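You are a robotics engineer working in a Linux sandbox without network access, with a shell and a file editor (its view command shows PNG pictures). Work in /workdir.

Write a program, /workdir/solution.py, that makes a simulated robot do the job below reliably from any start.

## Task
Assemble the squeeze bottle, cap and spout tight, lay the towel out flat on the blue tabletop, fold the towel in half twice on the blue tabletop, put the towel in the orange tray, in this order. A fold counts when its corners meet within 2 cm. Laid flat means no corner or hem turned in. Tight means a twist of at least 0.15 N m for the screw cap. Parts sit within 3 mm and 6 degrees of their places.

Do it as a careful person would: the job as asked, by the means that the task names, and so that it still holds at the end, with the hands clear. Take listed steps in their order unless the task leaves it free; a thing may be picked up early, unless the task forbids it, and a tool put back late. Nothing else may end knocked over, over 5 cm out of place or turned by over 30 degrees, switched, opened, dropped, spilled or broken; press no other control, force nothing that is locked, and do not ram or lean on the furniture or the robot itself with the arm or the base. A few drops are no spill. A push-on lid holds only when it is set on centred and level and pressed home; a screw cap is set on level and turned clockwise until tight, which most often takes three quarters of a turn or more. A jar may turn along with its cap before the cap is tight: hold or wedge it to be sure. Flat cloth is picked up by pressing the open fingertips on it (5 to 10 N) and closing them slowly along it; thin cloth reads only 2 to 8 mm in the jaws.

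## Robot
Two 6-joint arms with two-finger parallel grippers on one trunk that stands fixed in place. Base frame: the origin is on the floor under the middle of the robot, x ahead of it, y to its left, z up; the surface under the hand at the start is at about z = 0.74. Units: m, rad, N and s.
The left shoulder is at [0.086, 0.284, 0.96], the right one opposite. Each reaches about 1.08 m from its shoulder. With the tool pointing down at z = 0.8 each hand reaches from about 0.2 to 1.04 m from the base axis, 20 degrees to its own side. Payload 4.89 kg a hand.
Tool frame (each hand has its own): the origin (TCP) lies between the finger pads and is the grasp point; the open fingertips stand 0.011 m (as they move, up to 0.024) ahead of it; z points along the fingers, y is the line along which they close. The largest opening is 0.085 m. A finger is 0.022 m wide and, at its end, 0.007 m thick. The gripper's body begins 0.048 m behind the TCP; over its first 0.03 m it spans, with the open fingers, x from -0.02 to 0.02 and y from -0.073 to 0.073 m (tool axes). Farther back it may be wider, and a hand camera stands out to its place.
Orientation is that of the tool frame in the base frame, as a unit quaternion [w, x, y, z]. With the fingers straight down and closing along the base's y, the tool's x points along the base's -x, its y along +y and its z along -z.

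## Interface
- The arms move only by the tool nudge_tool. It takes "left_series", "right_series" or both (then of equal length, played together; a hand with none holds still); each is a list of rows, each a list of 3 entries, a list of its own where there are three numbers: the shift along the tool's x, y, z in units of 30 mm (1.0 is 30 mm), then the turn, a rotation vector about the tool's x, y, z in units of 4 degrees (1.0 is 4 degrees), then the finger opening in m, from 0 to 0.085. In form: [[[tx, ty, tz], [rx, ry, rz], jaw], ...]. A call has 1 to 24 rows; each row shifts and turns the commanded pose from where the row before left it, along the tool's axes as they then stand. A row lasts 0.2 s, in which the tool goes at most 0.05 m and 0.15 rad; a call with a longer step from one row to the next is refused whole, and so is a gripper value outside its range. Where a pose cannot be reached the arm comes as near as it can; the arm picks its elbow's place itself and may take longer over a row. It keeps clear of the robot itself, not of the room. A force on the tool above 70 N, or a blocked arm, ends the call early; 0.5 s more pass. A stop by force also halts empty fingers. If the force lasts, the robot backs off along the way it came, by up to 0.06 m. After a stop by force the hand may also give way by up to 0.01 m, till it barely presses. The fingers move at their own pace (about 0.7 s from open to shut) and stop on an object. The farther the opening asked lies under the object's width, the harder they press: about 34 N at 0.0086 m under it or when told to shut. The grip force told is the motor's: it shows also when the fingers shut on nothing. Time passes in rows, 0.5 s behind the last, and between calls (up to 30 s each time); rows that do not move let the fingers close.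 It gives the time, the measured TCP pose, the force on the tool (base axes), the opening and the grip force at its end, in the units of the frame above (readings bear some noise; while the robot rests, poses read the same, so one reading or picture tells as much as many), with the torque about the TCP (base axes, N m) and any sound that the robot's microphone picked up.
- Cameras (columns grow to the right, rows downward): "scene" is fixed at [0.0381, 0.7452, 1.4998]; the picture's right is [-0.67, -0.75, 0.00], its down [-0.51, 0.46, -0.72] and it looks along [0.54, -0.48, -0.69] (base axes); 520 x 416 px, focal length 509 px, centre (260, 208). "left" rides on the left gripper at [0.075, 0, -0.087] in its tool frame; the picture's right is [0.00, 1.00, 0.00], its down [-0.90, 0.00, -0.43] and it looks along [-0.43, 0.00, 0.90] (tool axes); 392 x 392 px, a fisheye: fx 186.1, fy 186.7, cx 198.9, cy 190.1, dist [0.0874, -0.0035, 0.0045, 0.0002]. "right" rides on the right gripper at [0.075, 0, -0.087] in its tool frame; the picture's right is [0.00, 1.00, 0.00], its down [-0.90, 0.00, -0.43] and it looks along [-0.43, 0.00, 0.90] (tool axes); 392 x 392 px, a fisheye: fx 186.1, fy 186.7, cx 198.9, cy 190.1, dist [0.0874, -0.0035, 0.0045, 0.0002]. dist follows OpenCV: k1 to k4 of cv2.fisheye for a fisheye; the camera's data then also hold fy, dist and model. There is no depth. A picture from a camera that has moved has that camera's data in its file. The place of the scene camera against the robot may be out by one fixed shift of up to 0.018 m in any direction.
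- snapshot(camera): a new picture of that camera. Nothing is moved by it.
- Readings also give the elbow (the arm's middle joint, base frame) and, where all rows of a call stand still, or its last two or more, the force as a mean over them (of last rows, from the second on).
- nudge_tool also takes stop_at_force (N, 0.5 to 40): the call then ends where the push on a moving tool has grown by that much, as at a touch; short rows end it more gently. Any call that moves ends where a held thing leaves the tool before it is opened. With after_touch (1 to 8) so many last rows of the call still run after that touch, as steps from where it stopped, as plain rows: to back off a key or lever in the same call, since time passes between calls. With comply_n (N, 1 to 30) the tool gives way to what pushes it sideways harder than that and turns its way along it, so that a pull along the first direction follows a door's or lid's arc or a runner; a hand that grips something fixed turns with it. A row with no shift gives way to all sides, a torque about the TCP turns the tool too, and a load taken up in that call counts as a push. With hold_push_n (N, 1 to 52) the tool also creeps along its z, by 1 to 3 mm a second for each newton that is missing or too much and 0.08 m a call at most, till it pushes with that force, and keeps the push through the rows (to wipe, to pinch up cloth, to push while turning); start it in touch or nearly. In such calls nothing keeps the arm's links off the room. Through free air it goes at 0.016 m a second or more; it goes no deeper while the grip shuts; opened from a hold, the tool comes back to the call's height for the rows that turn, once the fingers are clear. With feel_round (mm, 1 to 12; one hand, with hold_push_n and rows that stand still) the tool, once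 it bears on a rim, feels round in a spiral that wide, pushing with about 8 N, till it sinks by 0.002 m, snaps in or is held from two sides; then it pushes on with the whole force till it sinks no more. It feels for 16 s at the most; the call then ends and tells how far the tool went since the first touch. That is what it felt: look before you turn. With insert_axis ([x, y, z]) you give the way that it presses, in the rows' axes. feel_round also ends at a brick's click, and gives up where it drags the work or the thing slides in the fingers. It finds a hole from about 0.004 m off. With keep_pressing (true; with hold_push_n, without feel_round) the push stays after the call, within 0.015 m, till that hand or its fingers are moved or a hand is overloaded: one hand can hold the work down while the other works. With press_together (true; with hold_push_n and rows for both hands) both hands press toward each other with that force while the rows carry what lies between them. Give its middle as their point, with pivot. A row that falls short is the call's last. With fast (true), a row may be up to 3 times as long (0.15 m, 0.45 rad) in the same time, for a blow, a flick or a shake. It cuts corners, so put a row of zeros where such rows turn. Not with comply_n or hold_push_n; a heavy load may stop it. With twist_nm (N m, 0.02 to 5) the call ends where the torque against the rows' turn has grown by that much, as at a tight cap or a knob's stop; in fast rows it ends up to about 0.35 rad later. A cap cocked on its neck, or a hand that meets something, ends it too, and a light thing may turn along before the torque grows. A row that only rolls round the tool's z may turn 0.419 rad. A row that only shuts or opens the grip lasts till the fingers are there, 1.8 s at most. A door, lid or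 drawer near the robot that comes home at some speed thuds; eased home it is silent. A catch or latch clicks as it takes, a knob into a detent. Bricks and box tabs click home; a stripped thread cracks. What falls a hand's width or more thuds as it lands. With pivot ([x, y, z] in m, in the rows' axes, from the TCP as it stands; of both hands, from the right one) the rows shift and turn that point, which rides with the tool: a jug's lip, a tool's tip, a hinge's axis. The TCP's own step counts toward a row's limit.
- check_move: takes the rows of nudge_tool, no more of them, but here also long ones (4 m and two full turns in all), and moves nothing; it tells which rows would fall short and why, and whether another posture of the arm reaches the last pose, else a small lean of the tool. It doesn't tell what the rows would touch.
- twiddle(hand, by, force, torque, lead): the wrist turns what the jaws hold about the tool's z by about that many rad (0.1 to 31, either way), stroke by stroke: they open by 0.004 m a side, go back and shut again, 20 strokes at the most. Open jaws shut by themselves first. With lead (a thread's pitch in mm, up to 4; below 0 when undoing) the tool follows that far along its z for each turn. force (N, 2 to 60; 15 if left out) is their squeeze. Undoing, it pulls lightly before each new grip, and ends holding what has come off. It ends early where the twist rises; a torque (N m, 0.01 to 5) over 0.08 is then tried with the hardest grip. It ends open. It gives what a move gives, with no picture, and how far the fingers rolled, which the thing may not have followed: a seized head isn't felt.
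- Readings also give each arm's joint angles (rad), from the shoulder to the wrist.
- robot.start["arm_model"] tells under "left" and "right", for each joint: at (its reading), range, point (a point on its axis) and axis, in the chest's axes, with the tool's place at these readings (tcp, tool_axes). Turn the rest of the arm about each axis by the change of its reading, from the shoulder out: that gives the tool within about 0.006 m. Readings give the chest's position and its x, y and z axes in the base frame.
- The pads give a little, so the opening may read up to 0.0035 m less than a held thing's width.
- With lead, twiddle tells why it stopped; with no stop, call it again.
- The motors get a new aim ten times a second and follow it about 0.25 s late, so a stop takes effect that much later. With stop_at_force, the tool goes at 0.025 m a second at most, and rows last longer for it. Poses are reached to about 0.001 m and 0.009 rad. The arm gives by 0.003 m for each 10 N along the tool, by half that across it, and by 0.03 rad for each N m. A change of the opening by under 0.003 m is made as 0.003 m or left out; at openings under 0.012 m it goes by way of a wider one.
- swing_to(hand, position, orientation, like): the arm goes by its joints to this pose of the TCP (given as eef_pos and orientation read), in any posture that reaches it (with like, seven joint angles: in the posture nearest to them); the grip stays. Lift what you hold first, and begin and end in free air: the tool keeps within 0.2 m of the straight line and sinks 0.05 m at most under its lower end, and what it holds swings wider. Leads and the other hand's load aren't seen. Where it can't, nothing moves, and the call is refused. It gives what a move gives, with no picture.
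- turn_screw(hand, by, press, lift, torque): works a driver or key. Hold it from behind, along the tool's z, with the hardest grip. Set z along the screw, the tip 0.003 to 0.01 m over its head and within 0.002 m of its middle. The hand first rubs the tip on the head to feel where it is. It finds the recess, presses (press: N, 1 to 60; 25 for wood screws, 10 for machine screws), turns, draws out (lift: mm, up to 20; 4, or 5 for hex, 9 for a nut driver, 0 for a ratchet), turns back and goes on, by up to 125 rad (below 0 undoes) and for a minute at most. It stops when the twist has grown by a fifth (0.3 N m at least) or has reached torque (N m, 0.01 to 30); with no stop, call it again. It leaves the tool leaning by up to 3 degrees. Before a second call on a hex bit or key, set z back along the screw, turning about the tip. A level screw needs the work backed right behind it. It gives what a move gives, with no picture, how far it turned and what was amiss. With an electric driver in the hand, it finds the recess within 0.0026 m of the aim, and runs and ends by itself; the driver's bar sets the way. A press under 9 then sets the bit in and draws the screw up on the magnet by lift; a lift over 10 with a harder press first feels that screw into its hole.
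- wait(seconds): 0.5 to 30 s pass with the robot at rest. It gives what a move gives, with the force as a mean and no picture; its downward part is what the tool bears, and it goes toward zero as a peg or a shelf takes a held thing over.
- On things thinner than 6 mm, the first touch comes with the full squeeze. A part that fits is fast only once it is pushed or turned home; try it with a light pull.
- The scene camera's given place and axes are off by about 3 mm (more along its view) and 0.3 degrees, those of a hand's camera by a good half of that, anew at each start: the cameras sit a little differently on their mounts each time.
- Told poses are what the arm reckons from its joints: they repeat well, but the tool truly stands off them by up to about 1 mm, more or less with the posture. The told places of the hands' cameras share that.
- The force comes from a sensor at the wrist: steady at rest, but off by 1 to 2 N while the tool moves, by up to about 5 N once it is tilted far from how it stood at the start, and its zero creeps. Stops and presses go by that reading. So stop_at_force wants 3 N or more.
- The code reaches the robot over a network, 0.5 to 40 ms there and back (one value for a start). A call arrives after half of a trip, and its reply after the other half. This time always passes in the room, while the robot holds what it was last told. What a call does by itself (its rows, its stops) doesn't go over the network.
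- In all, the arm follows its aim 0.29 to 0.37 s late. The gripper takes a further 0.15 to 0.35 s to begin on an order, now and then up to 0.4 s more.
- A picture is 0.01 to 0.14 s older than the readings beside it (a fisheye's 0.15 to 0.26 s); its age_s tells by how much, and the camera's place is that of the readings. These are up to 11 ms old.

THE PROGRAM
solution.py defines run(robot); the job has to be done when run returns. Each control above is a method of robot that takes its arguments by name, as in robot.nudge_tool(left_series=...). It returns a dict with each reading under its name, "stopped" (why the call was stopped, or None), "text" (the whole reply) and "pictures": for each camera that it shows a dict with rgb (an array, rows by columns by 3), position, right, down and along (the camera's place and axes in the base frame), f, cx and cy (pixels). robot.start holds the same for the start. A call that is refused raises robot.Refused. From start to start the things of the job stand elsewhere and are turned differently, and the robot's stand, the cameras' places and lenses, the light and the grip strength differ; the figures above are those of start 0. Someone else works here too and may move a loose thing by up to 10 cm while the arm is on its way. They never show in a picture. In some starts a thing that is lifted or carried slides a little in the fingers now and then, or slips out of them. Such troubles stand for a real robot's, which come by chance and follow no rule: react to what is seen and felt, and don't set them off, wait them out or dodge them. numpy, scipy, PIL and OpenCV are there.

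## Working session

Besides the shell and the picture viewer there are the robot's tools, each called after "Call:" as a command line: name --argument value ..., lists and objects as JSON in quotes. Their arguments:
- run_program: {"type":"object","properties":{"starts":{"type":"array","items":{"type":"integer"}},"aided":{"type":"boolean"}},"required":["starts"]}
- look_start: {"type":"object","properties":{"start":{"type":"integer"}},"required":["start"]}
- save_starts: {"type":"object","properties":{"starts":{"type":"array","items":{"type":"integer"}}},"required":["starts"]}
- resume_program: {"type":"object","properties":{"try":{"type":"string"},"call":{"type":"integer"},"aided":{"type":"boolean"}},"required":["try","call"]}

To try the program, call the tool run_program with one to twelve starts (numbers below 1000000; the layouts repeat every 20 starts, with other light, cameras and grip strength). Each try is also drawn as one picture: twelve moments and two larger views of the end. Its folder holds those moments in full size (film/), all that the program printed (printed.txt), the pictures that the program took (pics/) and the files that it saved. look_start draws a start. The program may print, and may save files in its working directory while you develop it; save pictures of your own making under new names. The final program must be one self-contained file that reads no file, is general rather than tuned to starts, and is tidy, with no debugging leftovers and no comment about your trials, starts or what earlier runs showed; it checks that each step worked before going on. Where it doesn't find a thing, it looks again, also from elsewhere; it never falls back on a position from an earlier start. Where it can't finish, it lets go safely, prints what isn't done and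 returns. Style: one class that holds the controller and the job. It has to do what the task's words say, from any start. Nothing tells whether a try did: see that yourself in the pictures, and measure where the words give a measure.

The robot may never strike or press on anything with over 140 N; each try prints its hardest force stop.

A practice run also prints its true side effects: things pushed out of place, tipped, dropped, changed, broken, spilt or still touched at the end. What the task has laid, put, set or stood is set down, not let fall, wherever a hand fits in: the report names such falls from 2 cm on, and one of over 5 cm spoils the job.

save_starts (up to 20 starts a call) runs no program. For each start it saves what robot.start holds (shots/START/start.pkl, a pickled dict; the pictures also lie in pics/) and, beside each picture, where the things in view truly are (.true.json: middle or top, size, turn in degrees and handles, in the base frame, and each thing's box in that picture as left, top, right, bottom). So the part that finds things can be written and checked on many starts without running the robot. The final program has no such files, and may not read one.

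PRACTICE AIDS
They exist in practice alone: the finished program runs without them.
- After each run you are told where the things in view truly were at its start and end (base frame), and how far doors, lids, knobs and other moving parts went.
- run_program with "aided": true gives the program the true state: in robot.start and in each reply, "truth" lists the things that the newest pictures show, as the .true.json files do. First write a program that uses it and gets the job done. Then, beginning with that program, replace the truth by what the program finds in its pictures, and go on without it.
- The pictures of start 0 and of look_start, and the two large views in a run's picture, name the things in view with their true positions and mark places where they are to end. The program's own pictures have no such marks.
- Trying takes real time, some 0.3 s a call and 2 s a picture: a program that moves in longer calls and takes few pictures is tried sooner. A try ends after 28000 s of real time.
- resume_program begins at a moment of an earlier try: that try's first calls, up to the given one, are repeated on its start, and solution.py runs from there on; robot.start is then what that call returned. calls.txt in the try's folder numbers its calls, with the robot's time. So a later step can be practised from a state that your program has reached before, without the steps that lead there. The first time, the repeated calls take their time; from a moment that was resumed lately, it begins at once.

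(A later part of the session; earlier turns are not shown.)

View /workdir/tmp/z.png

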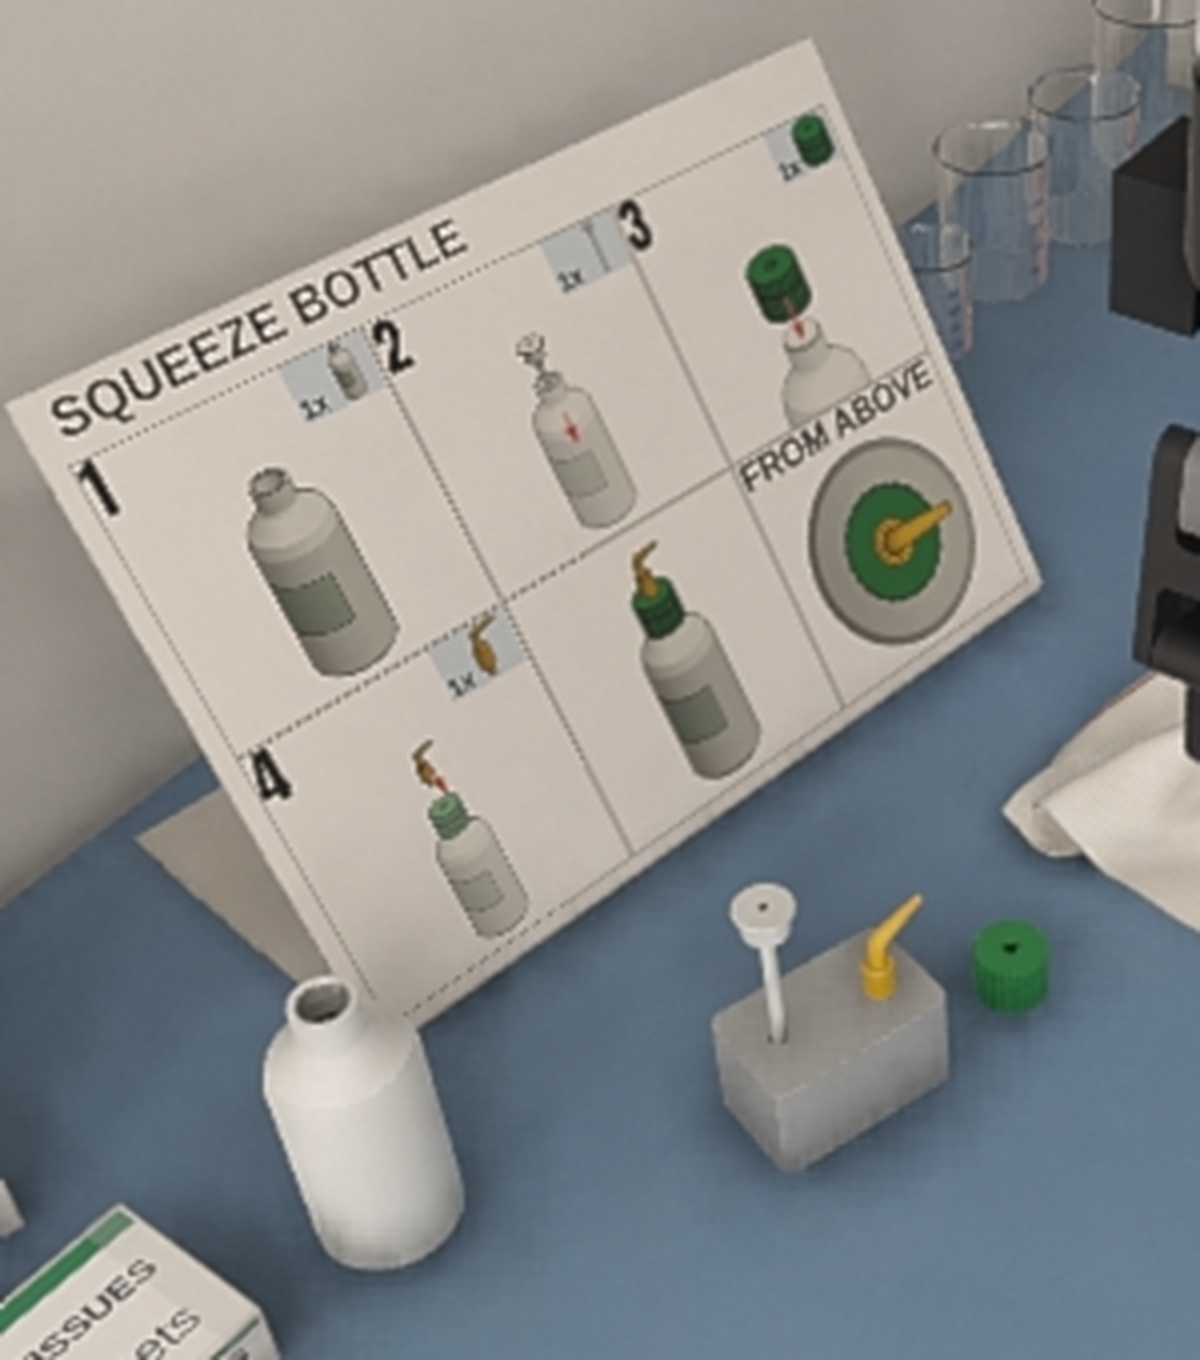

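View /workdir/tmp/sc2.png

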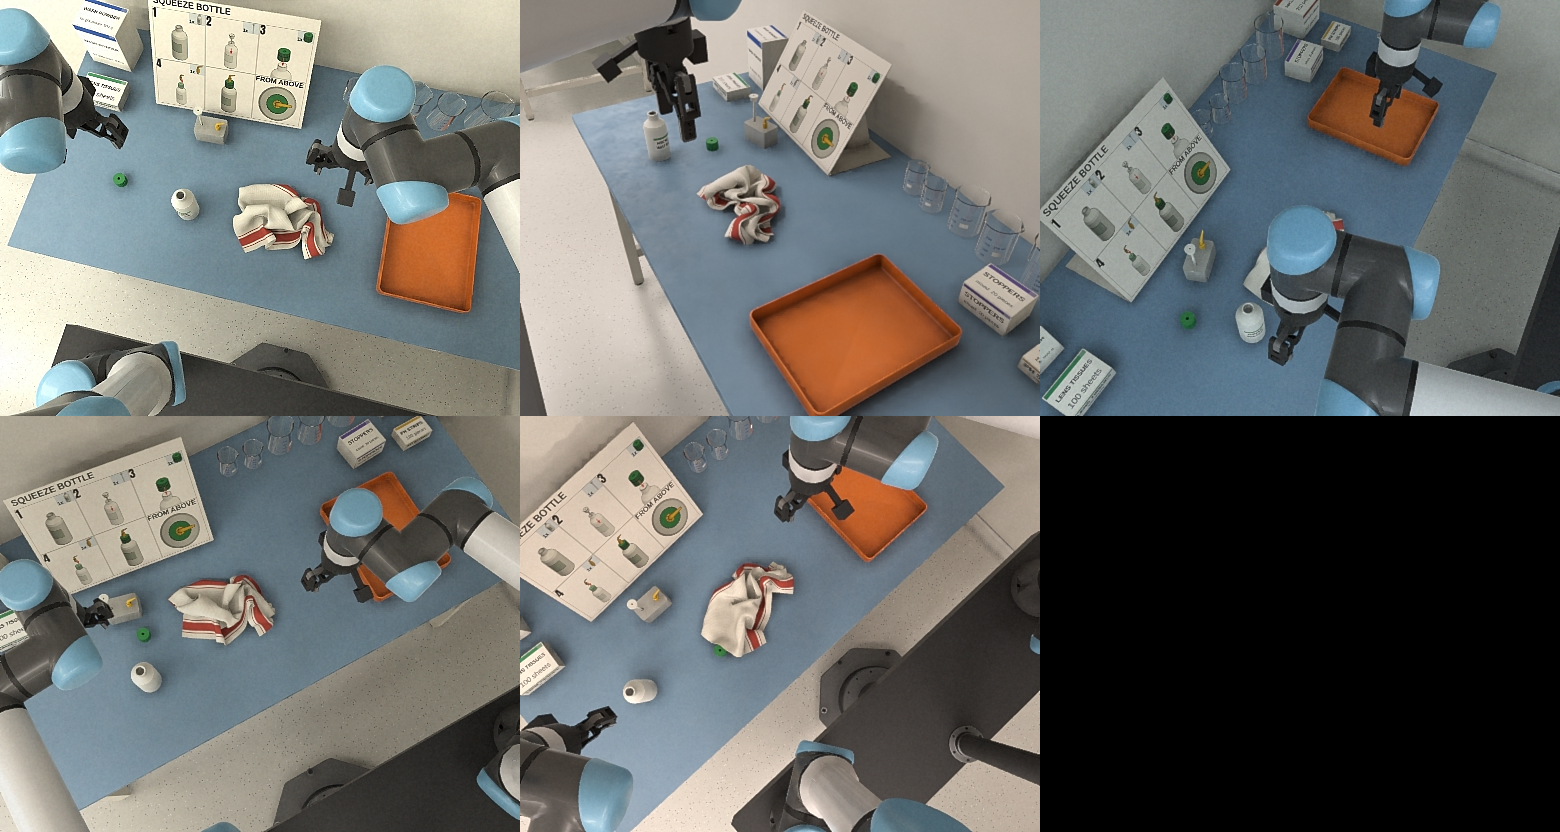

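View /workdir/tmp/sc3.png

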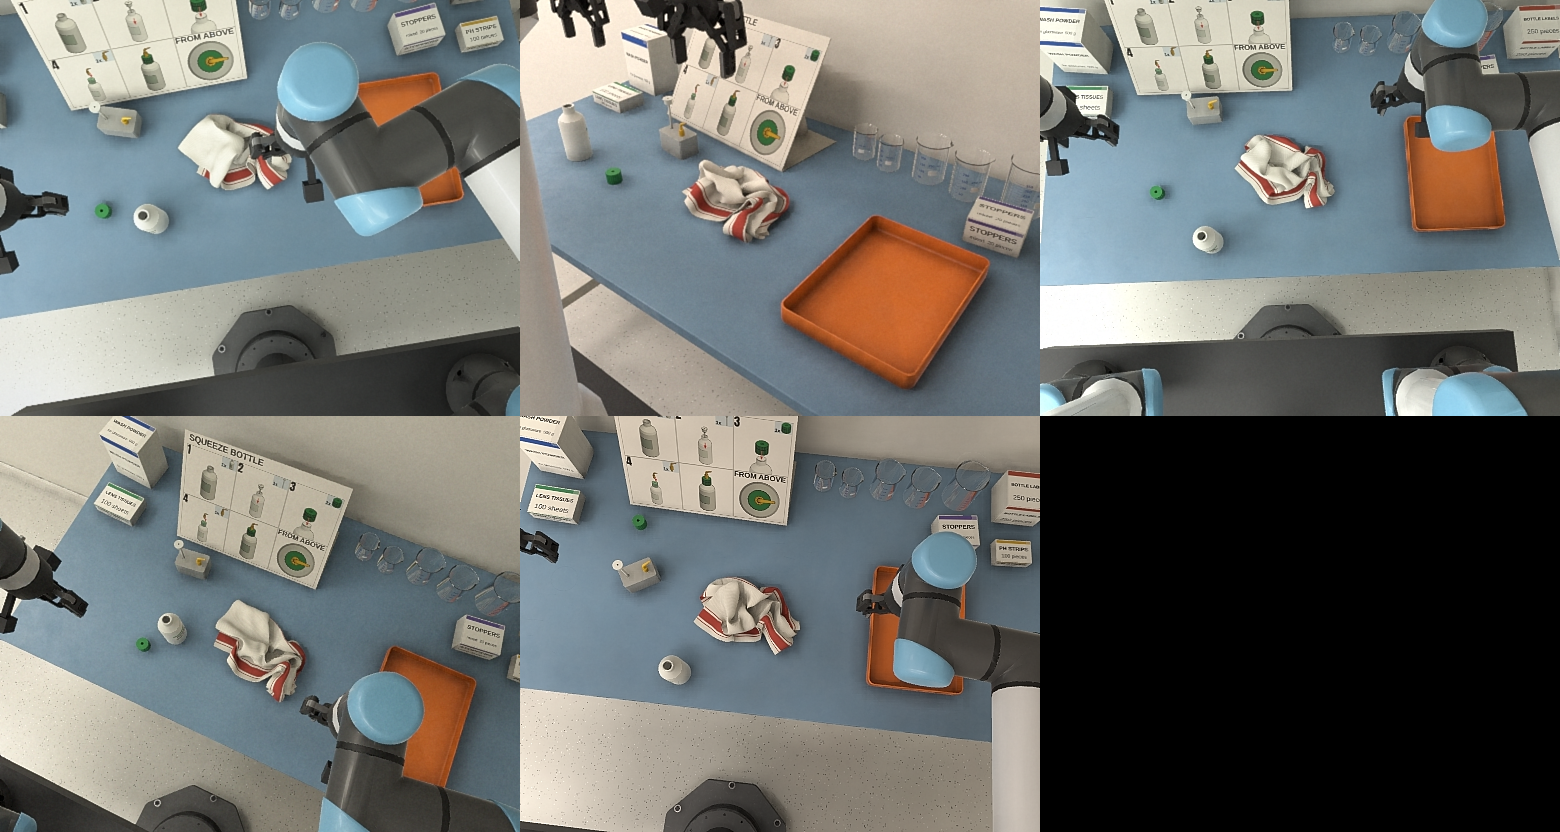

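```bash
mkdir -p /workdir/dev && cd /workdir && cat > dev/base.py <<'EOF'
import time, pickle, os
import numpy as np
import cv2
from scipy.spatial.transform import Rotation as Rot

HANDS = ("left", "right")


def unit(v):
    v = np.asarray(v, float)
    return v / np.linalg.norm(v)


def down(yaw=0.0, lean=0.0):
    """Tool axes with the fingers down, turned by yaw; lean > 0 swings the fingertips away from the camera side."""
    return (Rot.from_euler("z", yaw) * Rot.from_euler("y", -lean)).as_matrix() @ np.diag([-1.0, 1.0, -1.0])


class Base:
    def __init__(self, robot):
        self.robot = robot
        self.last = robot.start
        self.jaw = {h: min(0.085, float(robot.start[h + "_grip_width"])) for h in HANDS}
        self.n = 0

    def pos(self, hand):
        return np.array(self.last[hand + "_eef_pos"], float)

    def axes(self, hand):
        w, x, y, z = self.last[hand + "_orientation"]
        return Rot.from_quat([x, y, z, w]).as_matrix()

    def call(self, name, **kw):
        t = time.time()
        r = getattr(self.robot, name)(**kw)
        if "left_eef_pos" in r:
            self.last = r
        self.dt = time.time() - t
        return r

    def rows(self, hand, poses):
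        p, R = self.pos(hand), self.axes(hand)
        out = []
        for q, S, jaw in poses:
            out.append([list(map(float, R.T @ (q - p) / 0.03)),
                        list(map(float, Rot.from_matrix(R.T @ S).as_rotvec() / np.radians(4))), float(jaw)])
            p, R = q, S
        return out

    def move(self, goals, step=0.04, turn=0.13, rest=0, **kw):
        plan = {}
        n = 1
        for h, g in goals.items():
            p, R = self.pos(h), self.axes(h)
            q = p if g[0] is None else np.asarray(g[0], float)
            S = R if len(g) < 2 or g[1] is None else g[1]
            if len(g) > 2 and g[2] is not None:
                self.jaw[h] = g[2]
            rv = Rot.from_matrix(R.T @ S).as_rotvec()
            plan[h] = (p, R, q, rv)
            n = max(n, int(np.ceil(np.linalg.norm(q - p) / step)), int(np.ceil(np.linalg.norm(rv) / turn)))
        ts = [(i + 1) / n for i in range(n)] + [1.0] * rest
        for k in range(0, len(ts), 24):
            series = {h + "_series": self.rows(h, [(p + t * (q - p), R @ Rot.from_rotvec(t * rv).as_matrix(), self.jaw[h]) for t in ts[k:k + 24]])
                      for h, (p, R, q, rv) in plan.items()}
            r = self.call("nudge_tool", **series, **kw)
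            if r["stopped"]:
                break
        return r

    def snap(self, cam, name=None):
        r = self.call("snapshot", camera=cam)
        pic = r["pictures"][cam]
        if name:
            pickle.dump(dict(pic=pic, truth=r.get("truth"), last={k: v for k, v in self.last.items() if k not in ("pictures",)}), open(name + ".pkl", "wb"))
            cv2.imwrite(name + ".png", pic["rgb"][..., ::-1])
        return pic

    def say(self, tag):
        r = self.last
        print(tag, "t=%.1f dt=%.1f" % (r["time"], self.dt), *["| %s %s F%s w%.4f f%.0f" % (h[0], r[h + "_eef_pos"], r[h + "_force"], r[h + "_grip_width"], r[h + "_finger_force"]) for h in HANDS], r["stopped"], flush=True)
EOF
cat > dev/e1.py <<'EOF'

def run(robot):
    print(os.getcwd(), os.path.exists('/workdir/dev/base.py'), os.cpu_count())
    j = Base(robot)
    T = {t["name"]: t for t in robot.start["truth"]}
    print(T.keys())
    tw = np.array(T["towel"]["centre"])
    r = j.move({"right": ([tw[0] - 0.03, tw[1] - 0.03, 0.97], down(0, -0.44)), "left": ([0.55, 0.5, 1.05], down())})
    j.say("a"); print(r.keys()); print(r["text"]); print(r["pictures"].keys())
    j.snap("right", "towel"); j.say("snap")
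    j.move({"right": ([0.5, -0.3, 1.1], down())})
    for name, dz in [("squeeze bottle", 0.09), ("dip tube", 0.09), ("spout", 0.09), ("screw cap", 0.04)]:
        c = np.array(T[name]["centre"])
        j.move({"left": ([c[0] - 0.02, c[1], 0.95], down())})
        j.move({"left": ([c[0] - 0.02, c[1], c[2] + dz], down())}, rest=2)
        j.say(name)
        j.snap("left", name.replace(" ", "_")); j.say("snap")
        j.move({"left": ([c[0] - 0.02, c[1], 0.95], down())})
    r = robot.check_move(left_series=[[[0, 0, -30], [0, 0, 0], 0.08]])
    print(r)
EOF
cat dev/base.py dev/e1.py > solution.py
```

```text
(no output)
```

Call:
run_program --starts '[0]' --aided true

```text
start 0: the program ran to its end; ended at 23 s after 20 calls; force stops 0; side effects: none; picture: runs/002_start0/film.png
truly, at the start (base frame, m): squeeze bottle middle [0.739, 0.541, 0.804], turned -37.0 degrees; dip tube middle [0.734, 0.434, 0.806], turned -59.0 degrees; screw cap middle [0.469, 0.439, 0.752], turned -122.0 degrees; spout middle [0.759, 0.385, 0.806], turned -59.0 degrees; towel middle [0.65, 0.091, 0.76], its own corners [[0.599, 0.023, 0.741], [0.655, -0.021, 0.743], [0.639, 0.209, 0.741], [0.576, 0.231, 0.741]], 28% lying open; blue tabletop top [0.72, 0.05, 0.74], turned 90.0 degrees; tray top [0.61, -0.315, 0.744], turned -90.0 degrees; dip tube holder middle [0.747, 0.413, 0.765], turned -59.0 degrees
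truly, at the end (base frame, m): squeeze bottle middle [0.739, 0.541, 0.804], turned -37.0 degrees; dip tube middle [0.734, 0.434, 0.806], turned -59.0 degrees; screw cap middle [0.469, 0.439, 0.752], turned -122.0 degrees; spout middle [0.759, 0.385, 0.806], turned -59.0 degrees; towel middle [0.65, 0.091, 0.76], its own corners [[0.599, 0.023, 0.741], [0.655, -0.021, 0.743], [0.639, 0.209, 0.741], [0.576, 0.231, 0.741]], 28% lying open; blue tabletop top [0.72, 0.05, 0.74], turned 90.0 degrees; tray top [0.61, -0.315, 0.744], turned -90.0 degrees; dip tube holder middle [0.747, 0.413, 0.765], turned -59.0 degrees; orange tray middle [0.61, -0.315, 0.757], turned -90.0 degrees
.0] w0.0850 f0 | r [0.4984, -0.2995, 1.0999] F[0.7, 0.5, -0.3] w0.0850 f0 None
snap t=12.1 dt=0.6 | l [0.7138, 0.4343, 0.8965] F[0.3, 0.2, -1.0] w0.0850 f0 | r [0.4984, -0.2995, 1.0999] F[0.7, 0.5, -0.3] w0.0850 f0 None
spout t=15.8 dt=0.7 | l [0.7393, 0.3852, 0.8964] F[0.3, 0.0, -0.5] w0.0850 f0 | r [0.4984, -0.2996, 1.0998] F[0.8, 0.4, 0.0] w0.0850 f0 None
snap t=15.8 dt=0.5 | l [0.7393, 0.3852, 0.8964] F[0.3, 0.0, -0.5] w0.0850 f0 | r [0.4984, -0.2996, 1.0998] F[0.8, 0.4, 0.0] w0.0850 f0 None
screw cap t=21.3 dt=0.9 | l [0.4492, 0.4379, 0.7926] F[0.0, 0.3, -0.2] w0.0850 f0 | r [0.4985, -0.2997, 1.0998] F[0.3, 0.4, 0.1] w0.0850 f0 None
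snap t=21.3 dt=0.5 | l [0.4492, 0.4379, 0.7926] F[0.0, 0.3, -0.2] w0.0850 f0 | r [0.4985, -0.2997, 1.0998] F[0.3, 0.4, 0.1] w0.0850 f0 None
{'stopped': None, 'text': 'left hand would fall short: row 1 (row 1: joint 3 at its end (1 is at the shoulder); short by 0.36 m and 0.0 rad; no clear posture reaches the last pose from here)', 'left hand would fall short': 'row 1 (row 1: joint 3 at its end (1 is at the shoulder); short by 0.36 m and 0.0 rad; no clear posture reaches the last pose from here)', 'truth': [{'name': 'squeeze bottle', 'centre': [0.739, 0.541, 0.804], 'size': [0.057, 0.057, 0.128], 'yaw': -37.0, 'tilt': 0, 'foot_top_z': [0.74, 0.868]}, {'name': 'dip tube', 'centre': [0.734, 0.434, 0.806], 'size': [0.024, 0.024, 0.12], 'yaw': -59.0, 'tilt': 0, 'foot_top_z': [0.746, 0.866]}, {'name': 'screw cap', 'centre': [0.469, 0.439, 0.752], 'size': [0.033, 0.033, 0.025], 'yaw': -122.0, 'tilt': 0, 'foot_top_z': [0.74, 0.765]}, {'name': 'spout', 'centre': [0.759, 0.385, 0.806], 'size': [0.03, 0.013, 0.05], 'yaw': -59.0, 'tilt': 0, 'foot_top_z': [0.781, 0.831]}, {'name': 'towel', 'centre': [0.65, 0.091, 0.76], 'corners': [[0.576, 0.231, 0.741], [0.606, -0.022, 0.742], [0.722, 0.026, 0.758], [0.681, 0.235, 0.744]], 'top_z': 0.804, 'own_corners': [[0.599, 0.023, 0.741], [0.655, -0.021, 0.743], [0.639, 0.209, 0.741], [0.576, 0.231, 0.741]], 'lies_open': 0.28}, {'name': 'blue tabletop', 'top': [0.72, 0.05, 0.74], 'size': [1.38, 0.7], 'yaw': 90.0}, {'name': 'tray', 'top': [0.61, -0.315, 0.744], 'size': [0.219, 0.294], 'yaw': -90.0}, {'name': 'dip tube holder', 'centre': [0.747, 0.413, 0.765], 'size': [0.084, 0.052, 0.05], 'yaw': -59.0, 'tilt': 0, 'foot_top_z': [0.74, 0.79]}, {'name': 'orange tray', 'centre': [0.61, -0.315, 0.757], 'size': [0.225, 0.3, 0.035], 'yaw': -90.0, 'tilt':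 0, 'foot_top_z': [0.74, 0.775]}], 'pictures': {}}
```

```bash
cd /workdir; ls -R runs/002_start0 | head -70; cat runs/002_start0/printed.txt | cut -c1-250 | head -40; cat runs/002_start0/calls.txt | cut -c1-200 | head -30
```

```text
runs/002_start0:
calls.txt
dip_tube.pkl
dip_tube.png
film
film.png
pics
printed.txt
screw_cap.pkl
screw_cap.png
solution.py
spout.pkl
spout.png
squeeze_bottle.pkl
squeeze_bottle.png
towel.pkl
towel.png

runs/002_start0/film:
00_0s.png
01_0s.png
02_7s.png
03_7s.png
04_12s.png
05_12s.png
06_17s.png
07_17s.png
08_23s.png
09_23s.png
10_23s.png
11_23s.png

runs/002_start0/pics:
000_left.json
000_left.png
000_right.json
000_right.png
000_scene.json
000_scene.png
002_right.json
002_right.png
007_left.json
007_left.png
012_left.json
012_left.png
016_left.json
016_left.png
021_left.json
021_left.png
/workdir/runs/002_start0 True 2
dict_keys(['squeeze bottle', 'dip tube', 'screw cap', 'spout', 'towel', 'blue tabletop', 'tray', 'dip tube holder'])
a t=2.0 dt=1.1 | l [0.55, 0.5001, 1.0496] F[0.5, -0.4, -0.2] w0.0850 f0 | r [0.6199, 0.061, 0.9698] F[1.0, -0.1, -0.1] w0.0850 f0 None
dict_keys(['stopped', 'text', 'time', 'left_eef_pos', 'left_orientation', 'left_force', 'left_wrist_torque', 'left_grip_width', 'left_finger_force', 'left_joint angles', 'left_elbow', 'right_eef_pos', 'right_orientation', 'right_force', 'right_wrist_
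time: 2.0
left_eef_pos: [0.55, 0.5001, 1.0496]
left_orientation: [0.0, 0.0, 1.0, 0.0]
left_force: [0.5, -0.4, -0.2]
left_wrist_torque: [0.06, 0.07, -0.01]
left_grip_width: 0.085
left_finger_force: 0.0
left_joint angles: [-0.435, -0.007, 0.0, 1.817, 1.812, 1.571, -0.436]
left_elbow: [0.061, 0.4131, 1.385]
right_eef_pos: [0.6199, 0.061, 0.9698]
right_orientation: [-0.22, -0.001, 0.976, 0.0]
right_force: [1.0, -0.1, -0.1]
right_wrist_torque: [0.04, 0.14, -0.05]
right_grip_width: 0.085
right_finger_force: 0.1
right_joint angles: [0.463, 0.869, 0.0, 0.719, 1.185, 1.379, 0.422]
right_elbow: [0.3471, -0.2689, 1.2341]
left joints allow a turn about the tool's z of: [2.618, -3.491]
right joints allow a turn about the tool's z of: [2.618, -3.491]
chest position: [0.0003, 0.0001, 0.9599]
chest axes: [[1.0, 0.0001, -0.0001], [-0.0001, 1.0, 0.0], [0.0001, 0.0, 1.0]]
dict_keys([])
snap t=2.0 dt=0.7 | l [0.55, 0.5001, 1.0496] F[0.5, -0.4, -0.2] w0.0850 f0 | r [0.6199, 0.061, 0.9698] F[1.0, -0.1, -0.1] w0.0850 f0 None
squeeze bottle t=8.3 dt=0.8 | l [0.7191, 0.541, 0.894] F[1.0, 0.7, -0.3] w0.0850 f0 | r [0.4983, -0.2997, 1.1001] F[0.7, 0.8, 0.1] w0.0850 f0 None
snap t=8.3 dt=0.6 | l [0.7191, 0.541, 0.894] F[1.0, 0.7, -0.3] w0.0850 f0 | r [0.4983, -0.2997, 1.1001] F[0.7, 0.8, 0.1] w0.0850 f0 None
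dip tube t=12.1 dt=0.6 | l [0.7138, 0.4343, 0.8965] F[0.3, 0.2, -1.0] w0.0850 f0 | r [0.4984, -0.2995, 1.0999] F[0.7, 0.5, -0.3] w0.0850 f0 None
snap t=12.1 dt=0.6 | l [0.7138, 0.4343, 0.8965] F[0.3, 0.2, -1.0] w0.0850 f0 | r [0.4984, -0.2995, 1.0999] F[0.7, 0.5, -0.3] w0.0850 f0 None
spout t=15.8 dt=0.7 | l [0.7393, 0.3852, 0.8964] F[0.3, 0.0, -0.5] w0.0850 f0 | r [0.4984, -0.2996, 1.0998] F[0.8, 0.4, 0.0] w0.0850 f0 None
snap t=15.8 dt=0.5 | l [0.7393, 0.3852, 0.8964] F[0.3, 0.0, -0.5] w0.0850 f0 | r [0.4984, -0.2996, 1.0998] F[0.8, 0.4, 0.0] w0.0850 f0 None
screw cap t=21.3 dt=0.9 | l [0.4492, 0.4379, 0.7926] F[0.0, 0.3, -0.2] w0.0850 f0 | r [0.4985, -0.2997, 1.0998] F[0.3, 0.4, 0.1] w0.0850 f0 None
snap t=21.3 dt=0.5 | l [0.4492, 0.4379, 0.7926] F[0.0, 0.3, -0.2] w0.0850 f0 | r [0.4985, -0.2997, 1.0998] F[0.3, 0.4, 0.1] w0.0850 f0 None
{'stopped': None, 'text': 'left hand would fall short: row 1 (row 1: joint 3 at its end (1 is at the shoulder); short by 0.36 m and 0.0 rad; no clear posture reaches the last pose from here)', 'left hand would fall short': 'row 1 (row 1: joint 3 at i
1 2.0 s nudge_tool
2 2.0 s snapshot
3 4.9 s nudge_tool
4 6.8 s nudge_tool
5 8.3 s nudge_tool
6 8.3 s snapshot
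7 9.4 s nudge_tool
8 10.7 s nudge_tool
9 12.1 s nudge_tool
10 12.1 s snapshot
11 13.2 s nudge_tool
12 14.3 s nudge_tool
13 15.8 s nudge_tool
14 15.8 s snapshot
15 17.2 s nudge_tool
16 19.4 s nudge_tool
17 21.3 s nudge_tool
18 21.3 s snapshot
19 22.8 s nudge_tool
20 22.8 s check_move
```

```bash
cd /workdir/runs/002_start0; python3 -c "
from PIL import Image
W=Image.new('RGB',(784*2,784*2))
for i,n in enumerate(['squeeze_bottle','dip_tube','spout','screw_cap']):
    W.paste(Image.open(n+'.png').crop((100,100,296,296)).resize((784,784),Image.BICUBIC),((i%2)*784,(i//2)*784))
W.save('/workdir/tmp/z.png')
Image.open('towel.png').resize((1176,1176),Image.BICUBIC).save('/workdir/tmp/z2.png')
"
```

```text
(no output)
```

View /workdir/tmp/z.png

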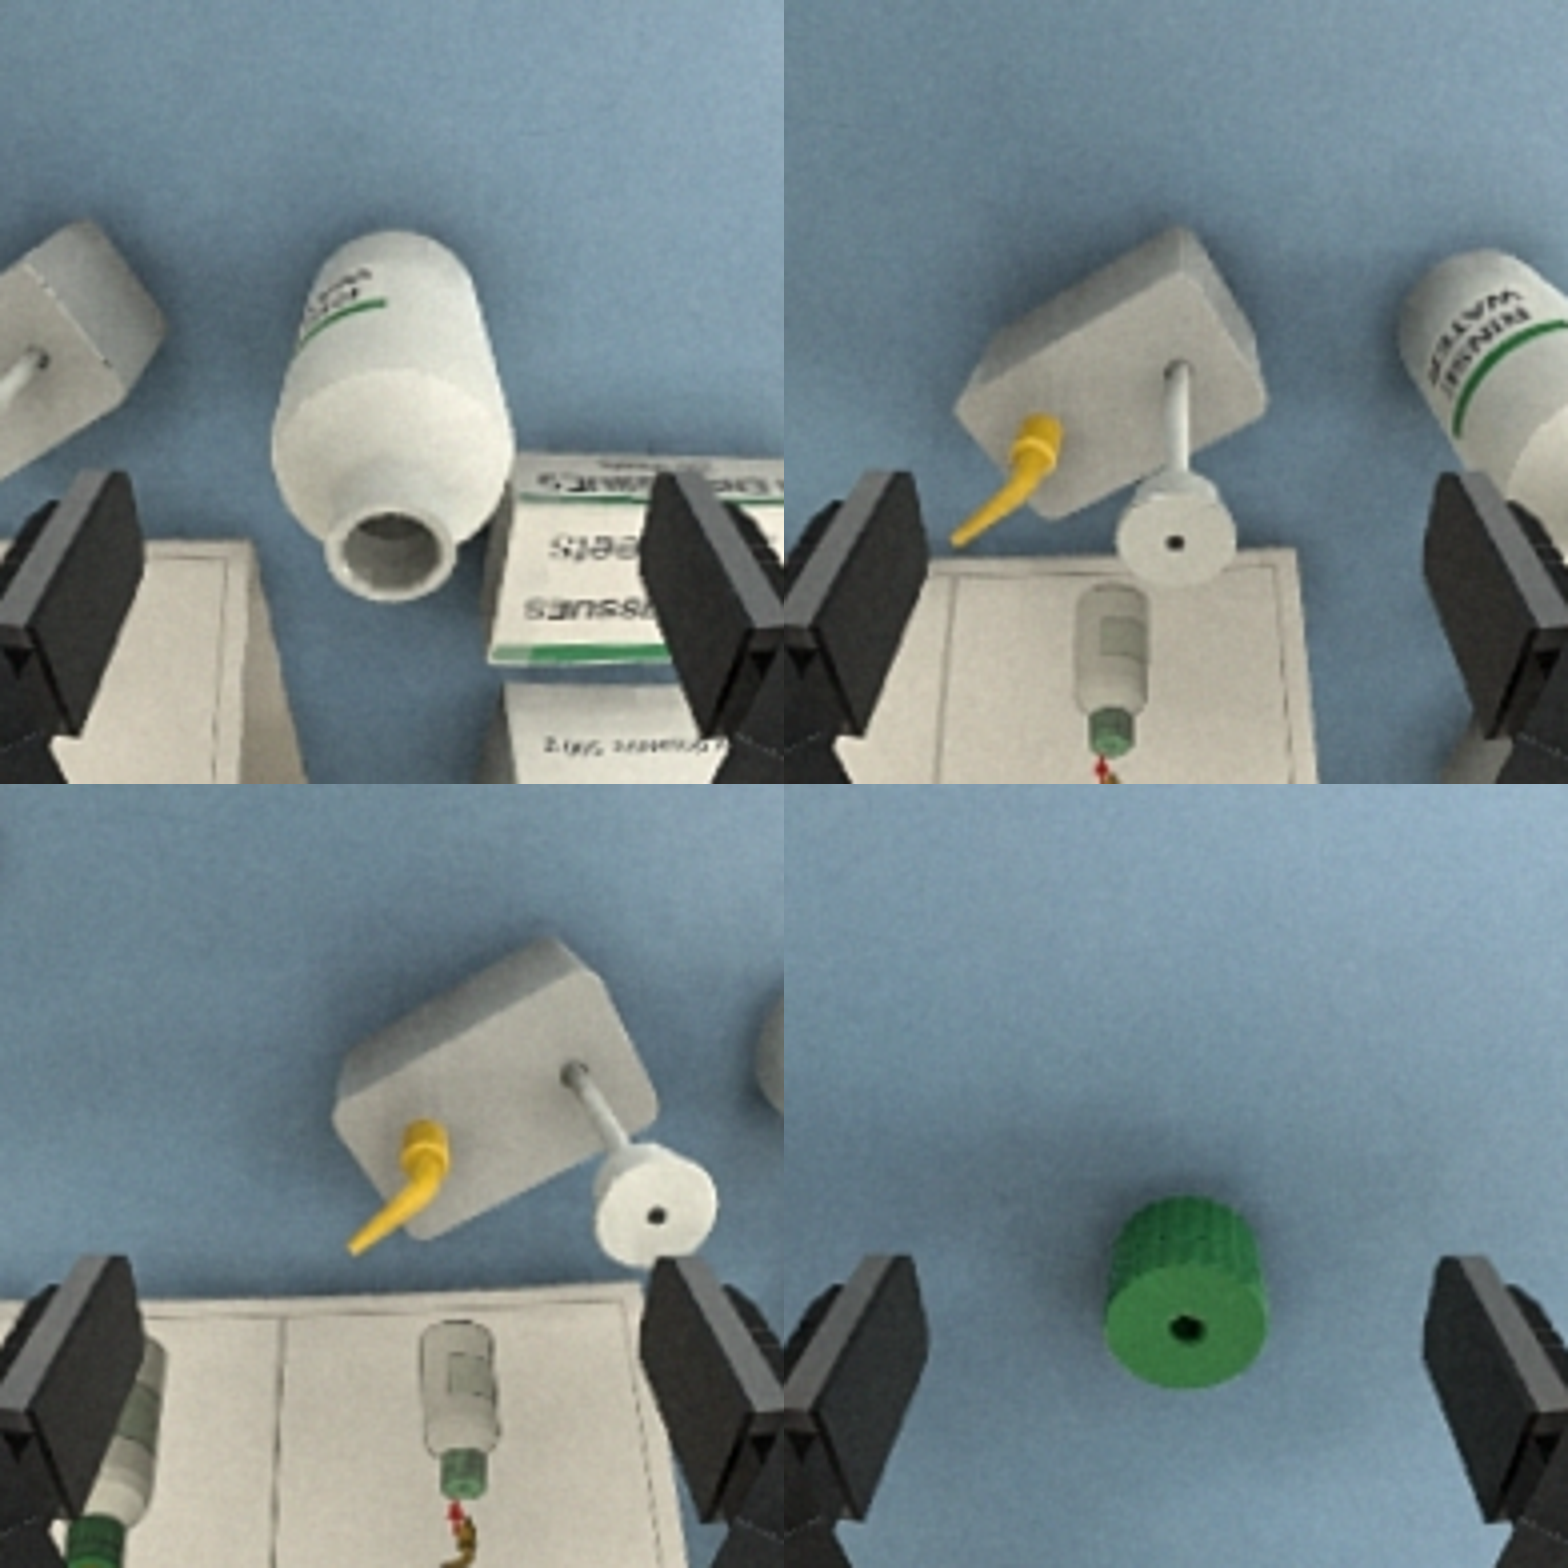

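View /workdir/tmp/z2.png

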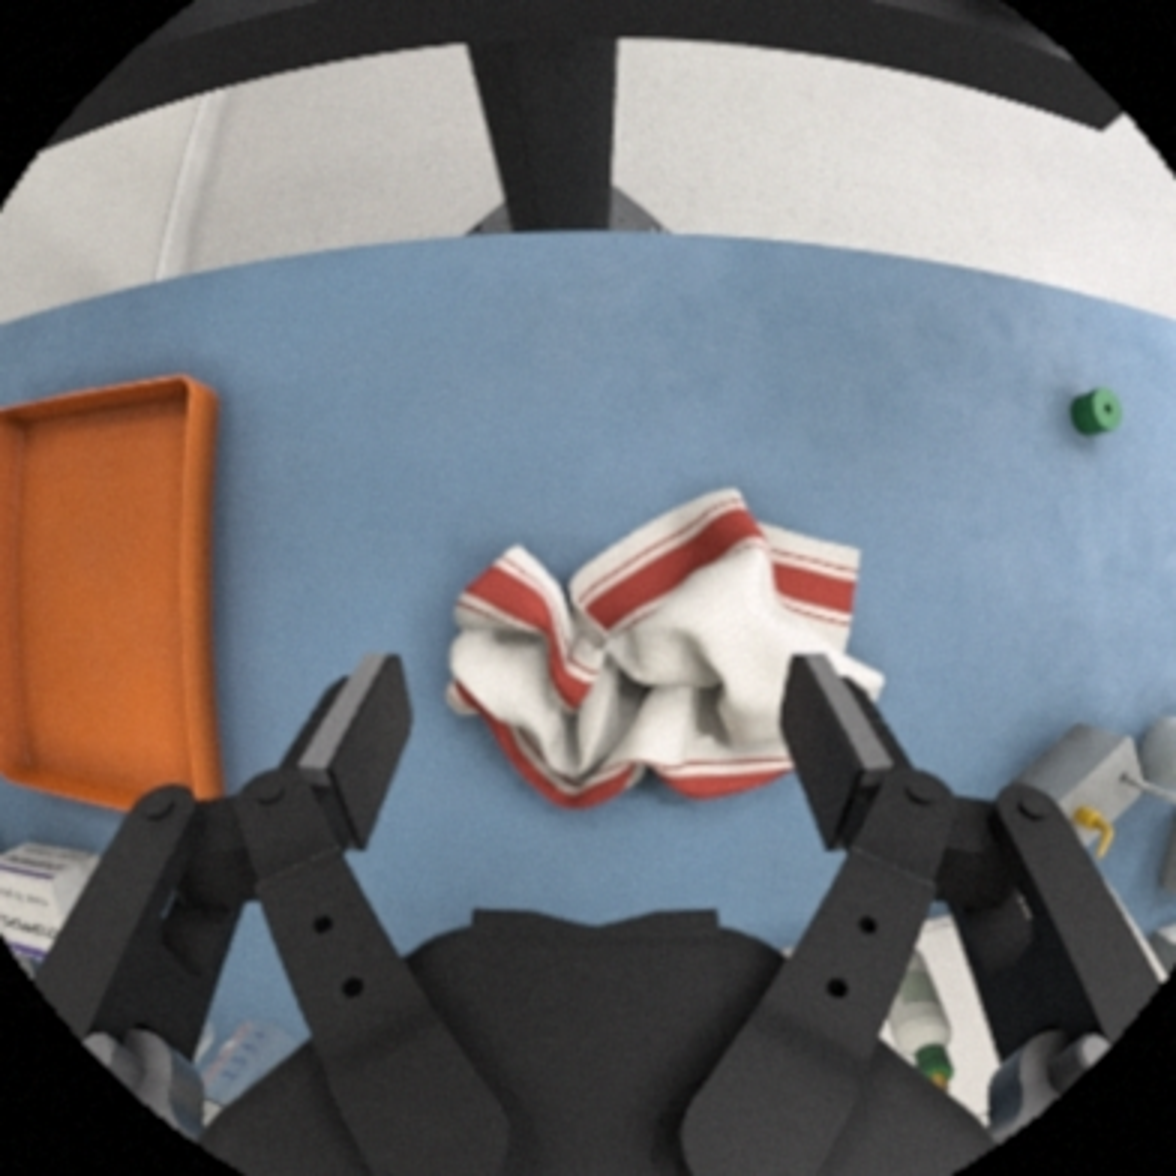

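```bash
cd /workdir && cat >> dev/base.py <<'EOF'


def project(pic, pts):
    d = np.asarray(pts, float) - pic["position"]
    x, y, z = d @ pic["right"], d @ pic["down"], d @ pic["along"]
    if pic.get("model") == "fisheye":
        r = np.hypot(x, y) + 1e-12
        t = np.arctan2(r, z)
        k = pic["dist"]
        s = t * (1 + k[0] * t**2 + k[1] * t**4 + k[2] * t**6 + k[3] * t**8) / r
        return np.stack([pic["cx"] + pic["f"] * x * s, pic["cy"] + pic["fy"] * y * s], -1)
    z = np.maximum(z, 1e-3)
    return np.stack([pic["cx"] + pic["f"] * x / z, pic["cy"] + pic["f"] * y / z], -1)


def ortho(pic, cx, cy, half=0.3, res=0.001, z=0.741):
    n = int(2 * half / res)
    a = half - (np.arange(n) + 0.5) * res
    X, Y = np.meshgrid(cx + a, cy + a, indexing="ij")
    uv = project(pic, np.stack([X, Y, np.full_like(X, z)], -1)).astype(np.float32)
    return cv2.remap(pic["rgb"], uv[..., 0] - 0.5, uv[..., 1] - 0.5, cv2.INTER_CUBIC)
EOF
cat > dev/e2.py <<'EOF'

def towel(j):
    r = j.call("snapshot", camera="scene")
    t = [t for t in r["truth"] if t["name"] == "towel"]
    print("   towel", t and (t[0]["own_corners"], t[0]["top_z"], t[0]["lies_open"]))
    return t[0] if t else None

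def run(robot):
    j = Base(robot)
    T = {t["name"]: t for t in robot.start["truth"]}
    oc = np.array(T["towel"]["own_corners"])
    Z = 0.74
    # near corners
    a, b = oc[3], oc[0]
    pl = a[:2] + [0.012, -0.012]
    pr = b[:2] + [0.003, 0.015]
    j.move({"left": ([pl[0], pl[1], 0.85], down(0), 0.04), "right": ([pr[0], pr[1]-0.1, 0.95], down(0), 0.04)})
    j.say("above")
    def pinch(h, p, R):
        j.move({h: ([p[0], p[1], 0.80], R, 0.04)})
        j.move({h: ([p[0], p[1], 0.77], R, 0.04)}, rest=1)
        j.move({h: ([p[0], p[1], 0.74], R, 0.04)}, step=0.005, stop_at_force=4)
        j.say("touch"); j.snap(h, h + "_touch")
        rows = [[[0, 0, 0], [0, 0, 0], w] for w in [0.04, 0.04, 0.035, 0.03, 0.025, 0.02, 0.015, 0.01, 0.005, 0, 0, 0]]
        j.call("nudge_tool", **{h + "_series": rows}, hold_push_n=7)
        j.jaw[h] = 0
        j.say("pinch"); j.snap(h, h + "_pinch")
        j.move({h: (j.pos(h) + [0, 0, 0.03], R)})
        j.say("up"); j.snap(h, h + "_up")
    pinch("left", pl, down(0)); towel(j)
    j.move({"left": (j.pos("left") + [0, 0.04, 0], None)})
    pinch("right", pr, down(0)); towel(j)
    m = (j.pos("left") + j.pos("right")) / 2
    j.move({"left": ([0.55, m[1] + 0.12, 1.15],), "right": ([0.55, m[1] - 0.12, 1.15],)}, step=0.03)
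    j.say("lifted"); towel(j)
    for w in [0.13, 0.14, 0.15, 0.16, 0.17, 0.18, 0.19, 0.2]:
        r = j.move({"left": ([0.55, m[1] + w, 1.15],), "right": ([0.55, m[1] - w, 1.15],)}, rest=2)
        j.say("w %.2f" % w); towel(j)
        if abs(r["left_force"][1]) > 3: break
    j.snap("left", "hang_l")
EOF
cat dev/base.py dev/e2.py > solution.py
```

```text
(no output)
```

Call:
run_program --starts '[0]' --aided true

```text
start 0: the program ran to its end; ended at 30 s after 31 calls; force stops 0; side effects: wu cloth is still touched; picture: runs/003_start0/film.png
truly, at the start (base frame, m): squeeze bottle middle [0.739, 0.541, 0.804], turned -37.0 degrees; dip tube middle [0.734, 0.434, 0.806], turned -59.0 degrees; screw cap middle [0.469, 0.439, 0.752], turned -122.0 degrees; spout middle [0.759, 0.385, 0.806], turned -59.0 degrees; towel middle [0.65, 0.091, 0.76], its own corners [[0.599, 0.023, 0.741], [0.655, -0.021, 0.743], [0.639, 0.209, 0.741], [0.576, 0.231, 0.741]], 28% lying open; blue tabletop top [0.72, 0.05, 0.74], turned 90.0 degrees; tray top [0.61, -0.315, 0.744], turned -90.0 degrees; dip tube holder middle [0.747, 0.413, 0.765], turned -59.0 degrees
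truly, at the end (base frame, m): squeeze bottle middle [0.739, 0.541, 0.804], turned -37.0 degrees; dip tube middle [0.734, 0.434, 0.806], turned -59.0 degrees; screw cap middle [0.469, 0.439, 0.752], turned -122.0 degrees; spout middle [0.759, 0.385, 0.806], turned -59.0 degrees; towel middle [0.573, 0.113, 1.027], its own corners [[0.524, -0.026, 1.077], [0.538, -0.015, 0.895], [0.554, 0.299, 0.86], [0.549, 0.31, 1.114]], 16% lying open; tray top [0.61, -0.315, 0.744], turned -90.0 degrees; dip tube holder middle [0.747, 0.413, 0.765], turned -59.0 degrees
y as much as was asked; the commanded pose now lies on the row's line, as far along as the tool got
pinch t=9.5 dt=7.6 | l [0.5887, 0.2187, 0.7661] F[1.3, -0.7, 7.2] w0.0023 f34 | r [0.6013, -0.0622, 0.95] F[0.9, 0.4, 0.4] w0.0406 f0 None
up t=10.4 dt=1.9 | l [0.5887, 0.2187, 0.7934] F[0.6, 0.1, -0.6] w0.0023 f34 | r [0.6014, -0.0622, 0.9499] F[0.6, -0.2, 0.0] w0.0406 f0 None
   towel ([[0.599, 0.023, 0.741], [0.655, -0.021, 0.743], [0.639, 0.209, 0.741], [0.587, 0.224, 0.757]], 0.801, 0.28)
touch t=15.2 dt=2.6 | l [0.5882, 0.2589, 0.7937] F[0.0, 0.4, -0.6] w0.0023 f34 | r [0.6027, 0.0384, 0.7672] F[0.2, 0.4, 2.8] w0.0406 f1 stopped in row 3 (right hand): the force on the tool changed by as much as was asked; the commanded pose now lies on the row's line, as far along as the tool got
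pinch t=20.2 dt=10.8 | l [0.5882, 0.2589, 0.7937] F[-0.1, 0.4, -0.6] w0.0023 f34 | r [0.6027, 0.0383, 0.768] F[0.4, 1.0, 6.4] w0.0027 f34 None
up t=21.1 dt=2.3 | l [0.5883, 0.2589, 0.7936] F[-0.1, 0.4, -0.7] w0.0023 f34 | r [0.6029, 0.0383, 0.7941] F[0.4, 0.5, -0.5] w0.0027 f33 None
   towel ([[0.586, 0.033, 0.741], [0.647, -0.019, 0.742], [0.639, 0.21, 0.741], [0.587, 0.264, 0.757]], 0.797, 0.3)
lifted t=24.2 dt=8.4 | l [0.5496, 0.2682, 1.1498] F[1.4, -0.1, 0.2] w0.0023 f34 | r [0.5483, 0.0299, 1.1496] F[0.6, 0.3, -0.3] w0.0027 f34 None
   towel ([[0.518, 0.011, 1.085], [0.532, 0.02, 0.908], [0.53, 0.278, 0.864], [0.549, 0.274, 1.113]], 1.151, 0.21)
w 0.13 t=25.5 dt=2.4 | l [0.55, 0.2787, 1.1503] F[0.1, -0.2, 0.0] w0.0023 f34 | r [0.5501, 0.0184, 1.1503] F[0.4, 0.6, -0.2] w0.0027 f34 None
   towel ([[0.519, -0.001, 1.086], [0.537, 0.023, 0.909], [0.547, 0.286, 0.861], [0.549, 0.284, 1.114]], 1.152, 0.21)
w 0.14 t=26.8 dt=2.5 | l [0.5499, 0.2881, 1.1501] F[0.7, 0.3, -0.7] w0.0023 f34 | r [0.5497, 0.009, 1.1501] F[0.6, 1.0, -0.1] w0.0027 f34 None
   towel ([[0.519, -0.011, 1.086], [0.536, 0.016, 0.909], [0.548, 0.288, 0.861], [0.549, 0.294, 1.114]], 1.152, 0.21)
w 0.15 t=28.1 dt=3.4 | l [0.55, 0.299, 1.1502] F[0.5, -0.8, -0.9] w0.0023 f33 | r [0.5503, -0.0012, 1.1499] F[0.3, 1.5, -0.1] w0.0027 f34 None
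   towel ([[0.52, -0.021, 1.085], [0.538, 0.006, 0.908], [0.557, 0.29, 0.861], [0.549, 0.304, 1.114]], 1.151, 0.18)
w 0.16 t=29.4 dt=3.0 | l [0.5503, 0.3053, 1.1502] F[1.0, -12.1, 0.3] w0.0023 f34 | r [0.5493, -0.0078, 1.1506] F[-0.1, 12.8, -0.5] w0.0031 f33 None
   towel ([[0.524, -0.028, 1.077], [0.535, -0.018, 0.896], [0.551, 0.298, 0.861], [0.549, 0.31, 1.114]], 1.151, 0.16)
```

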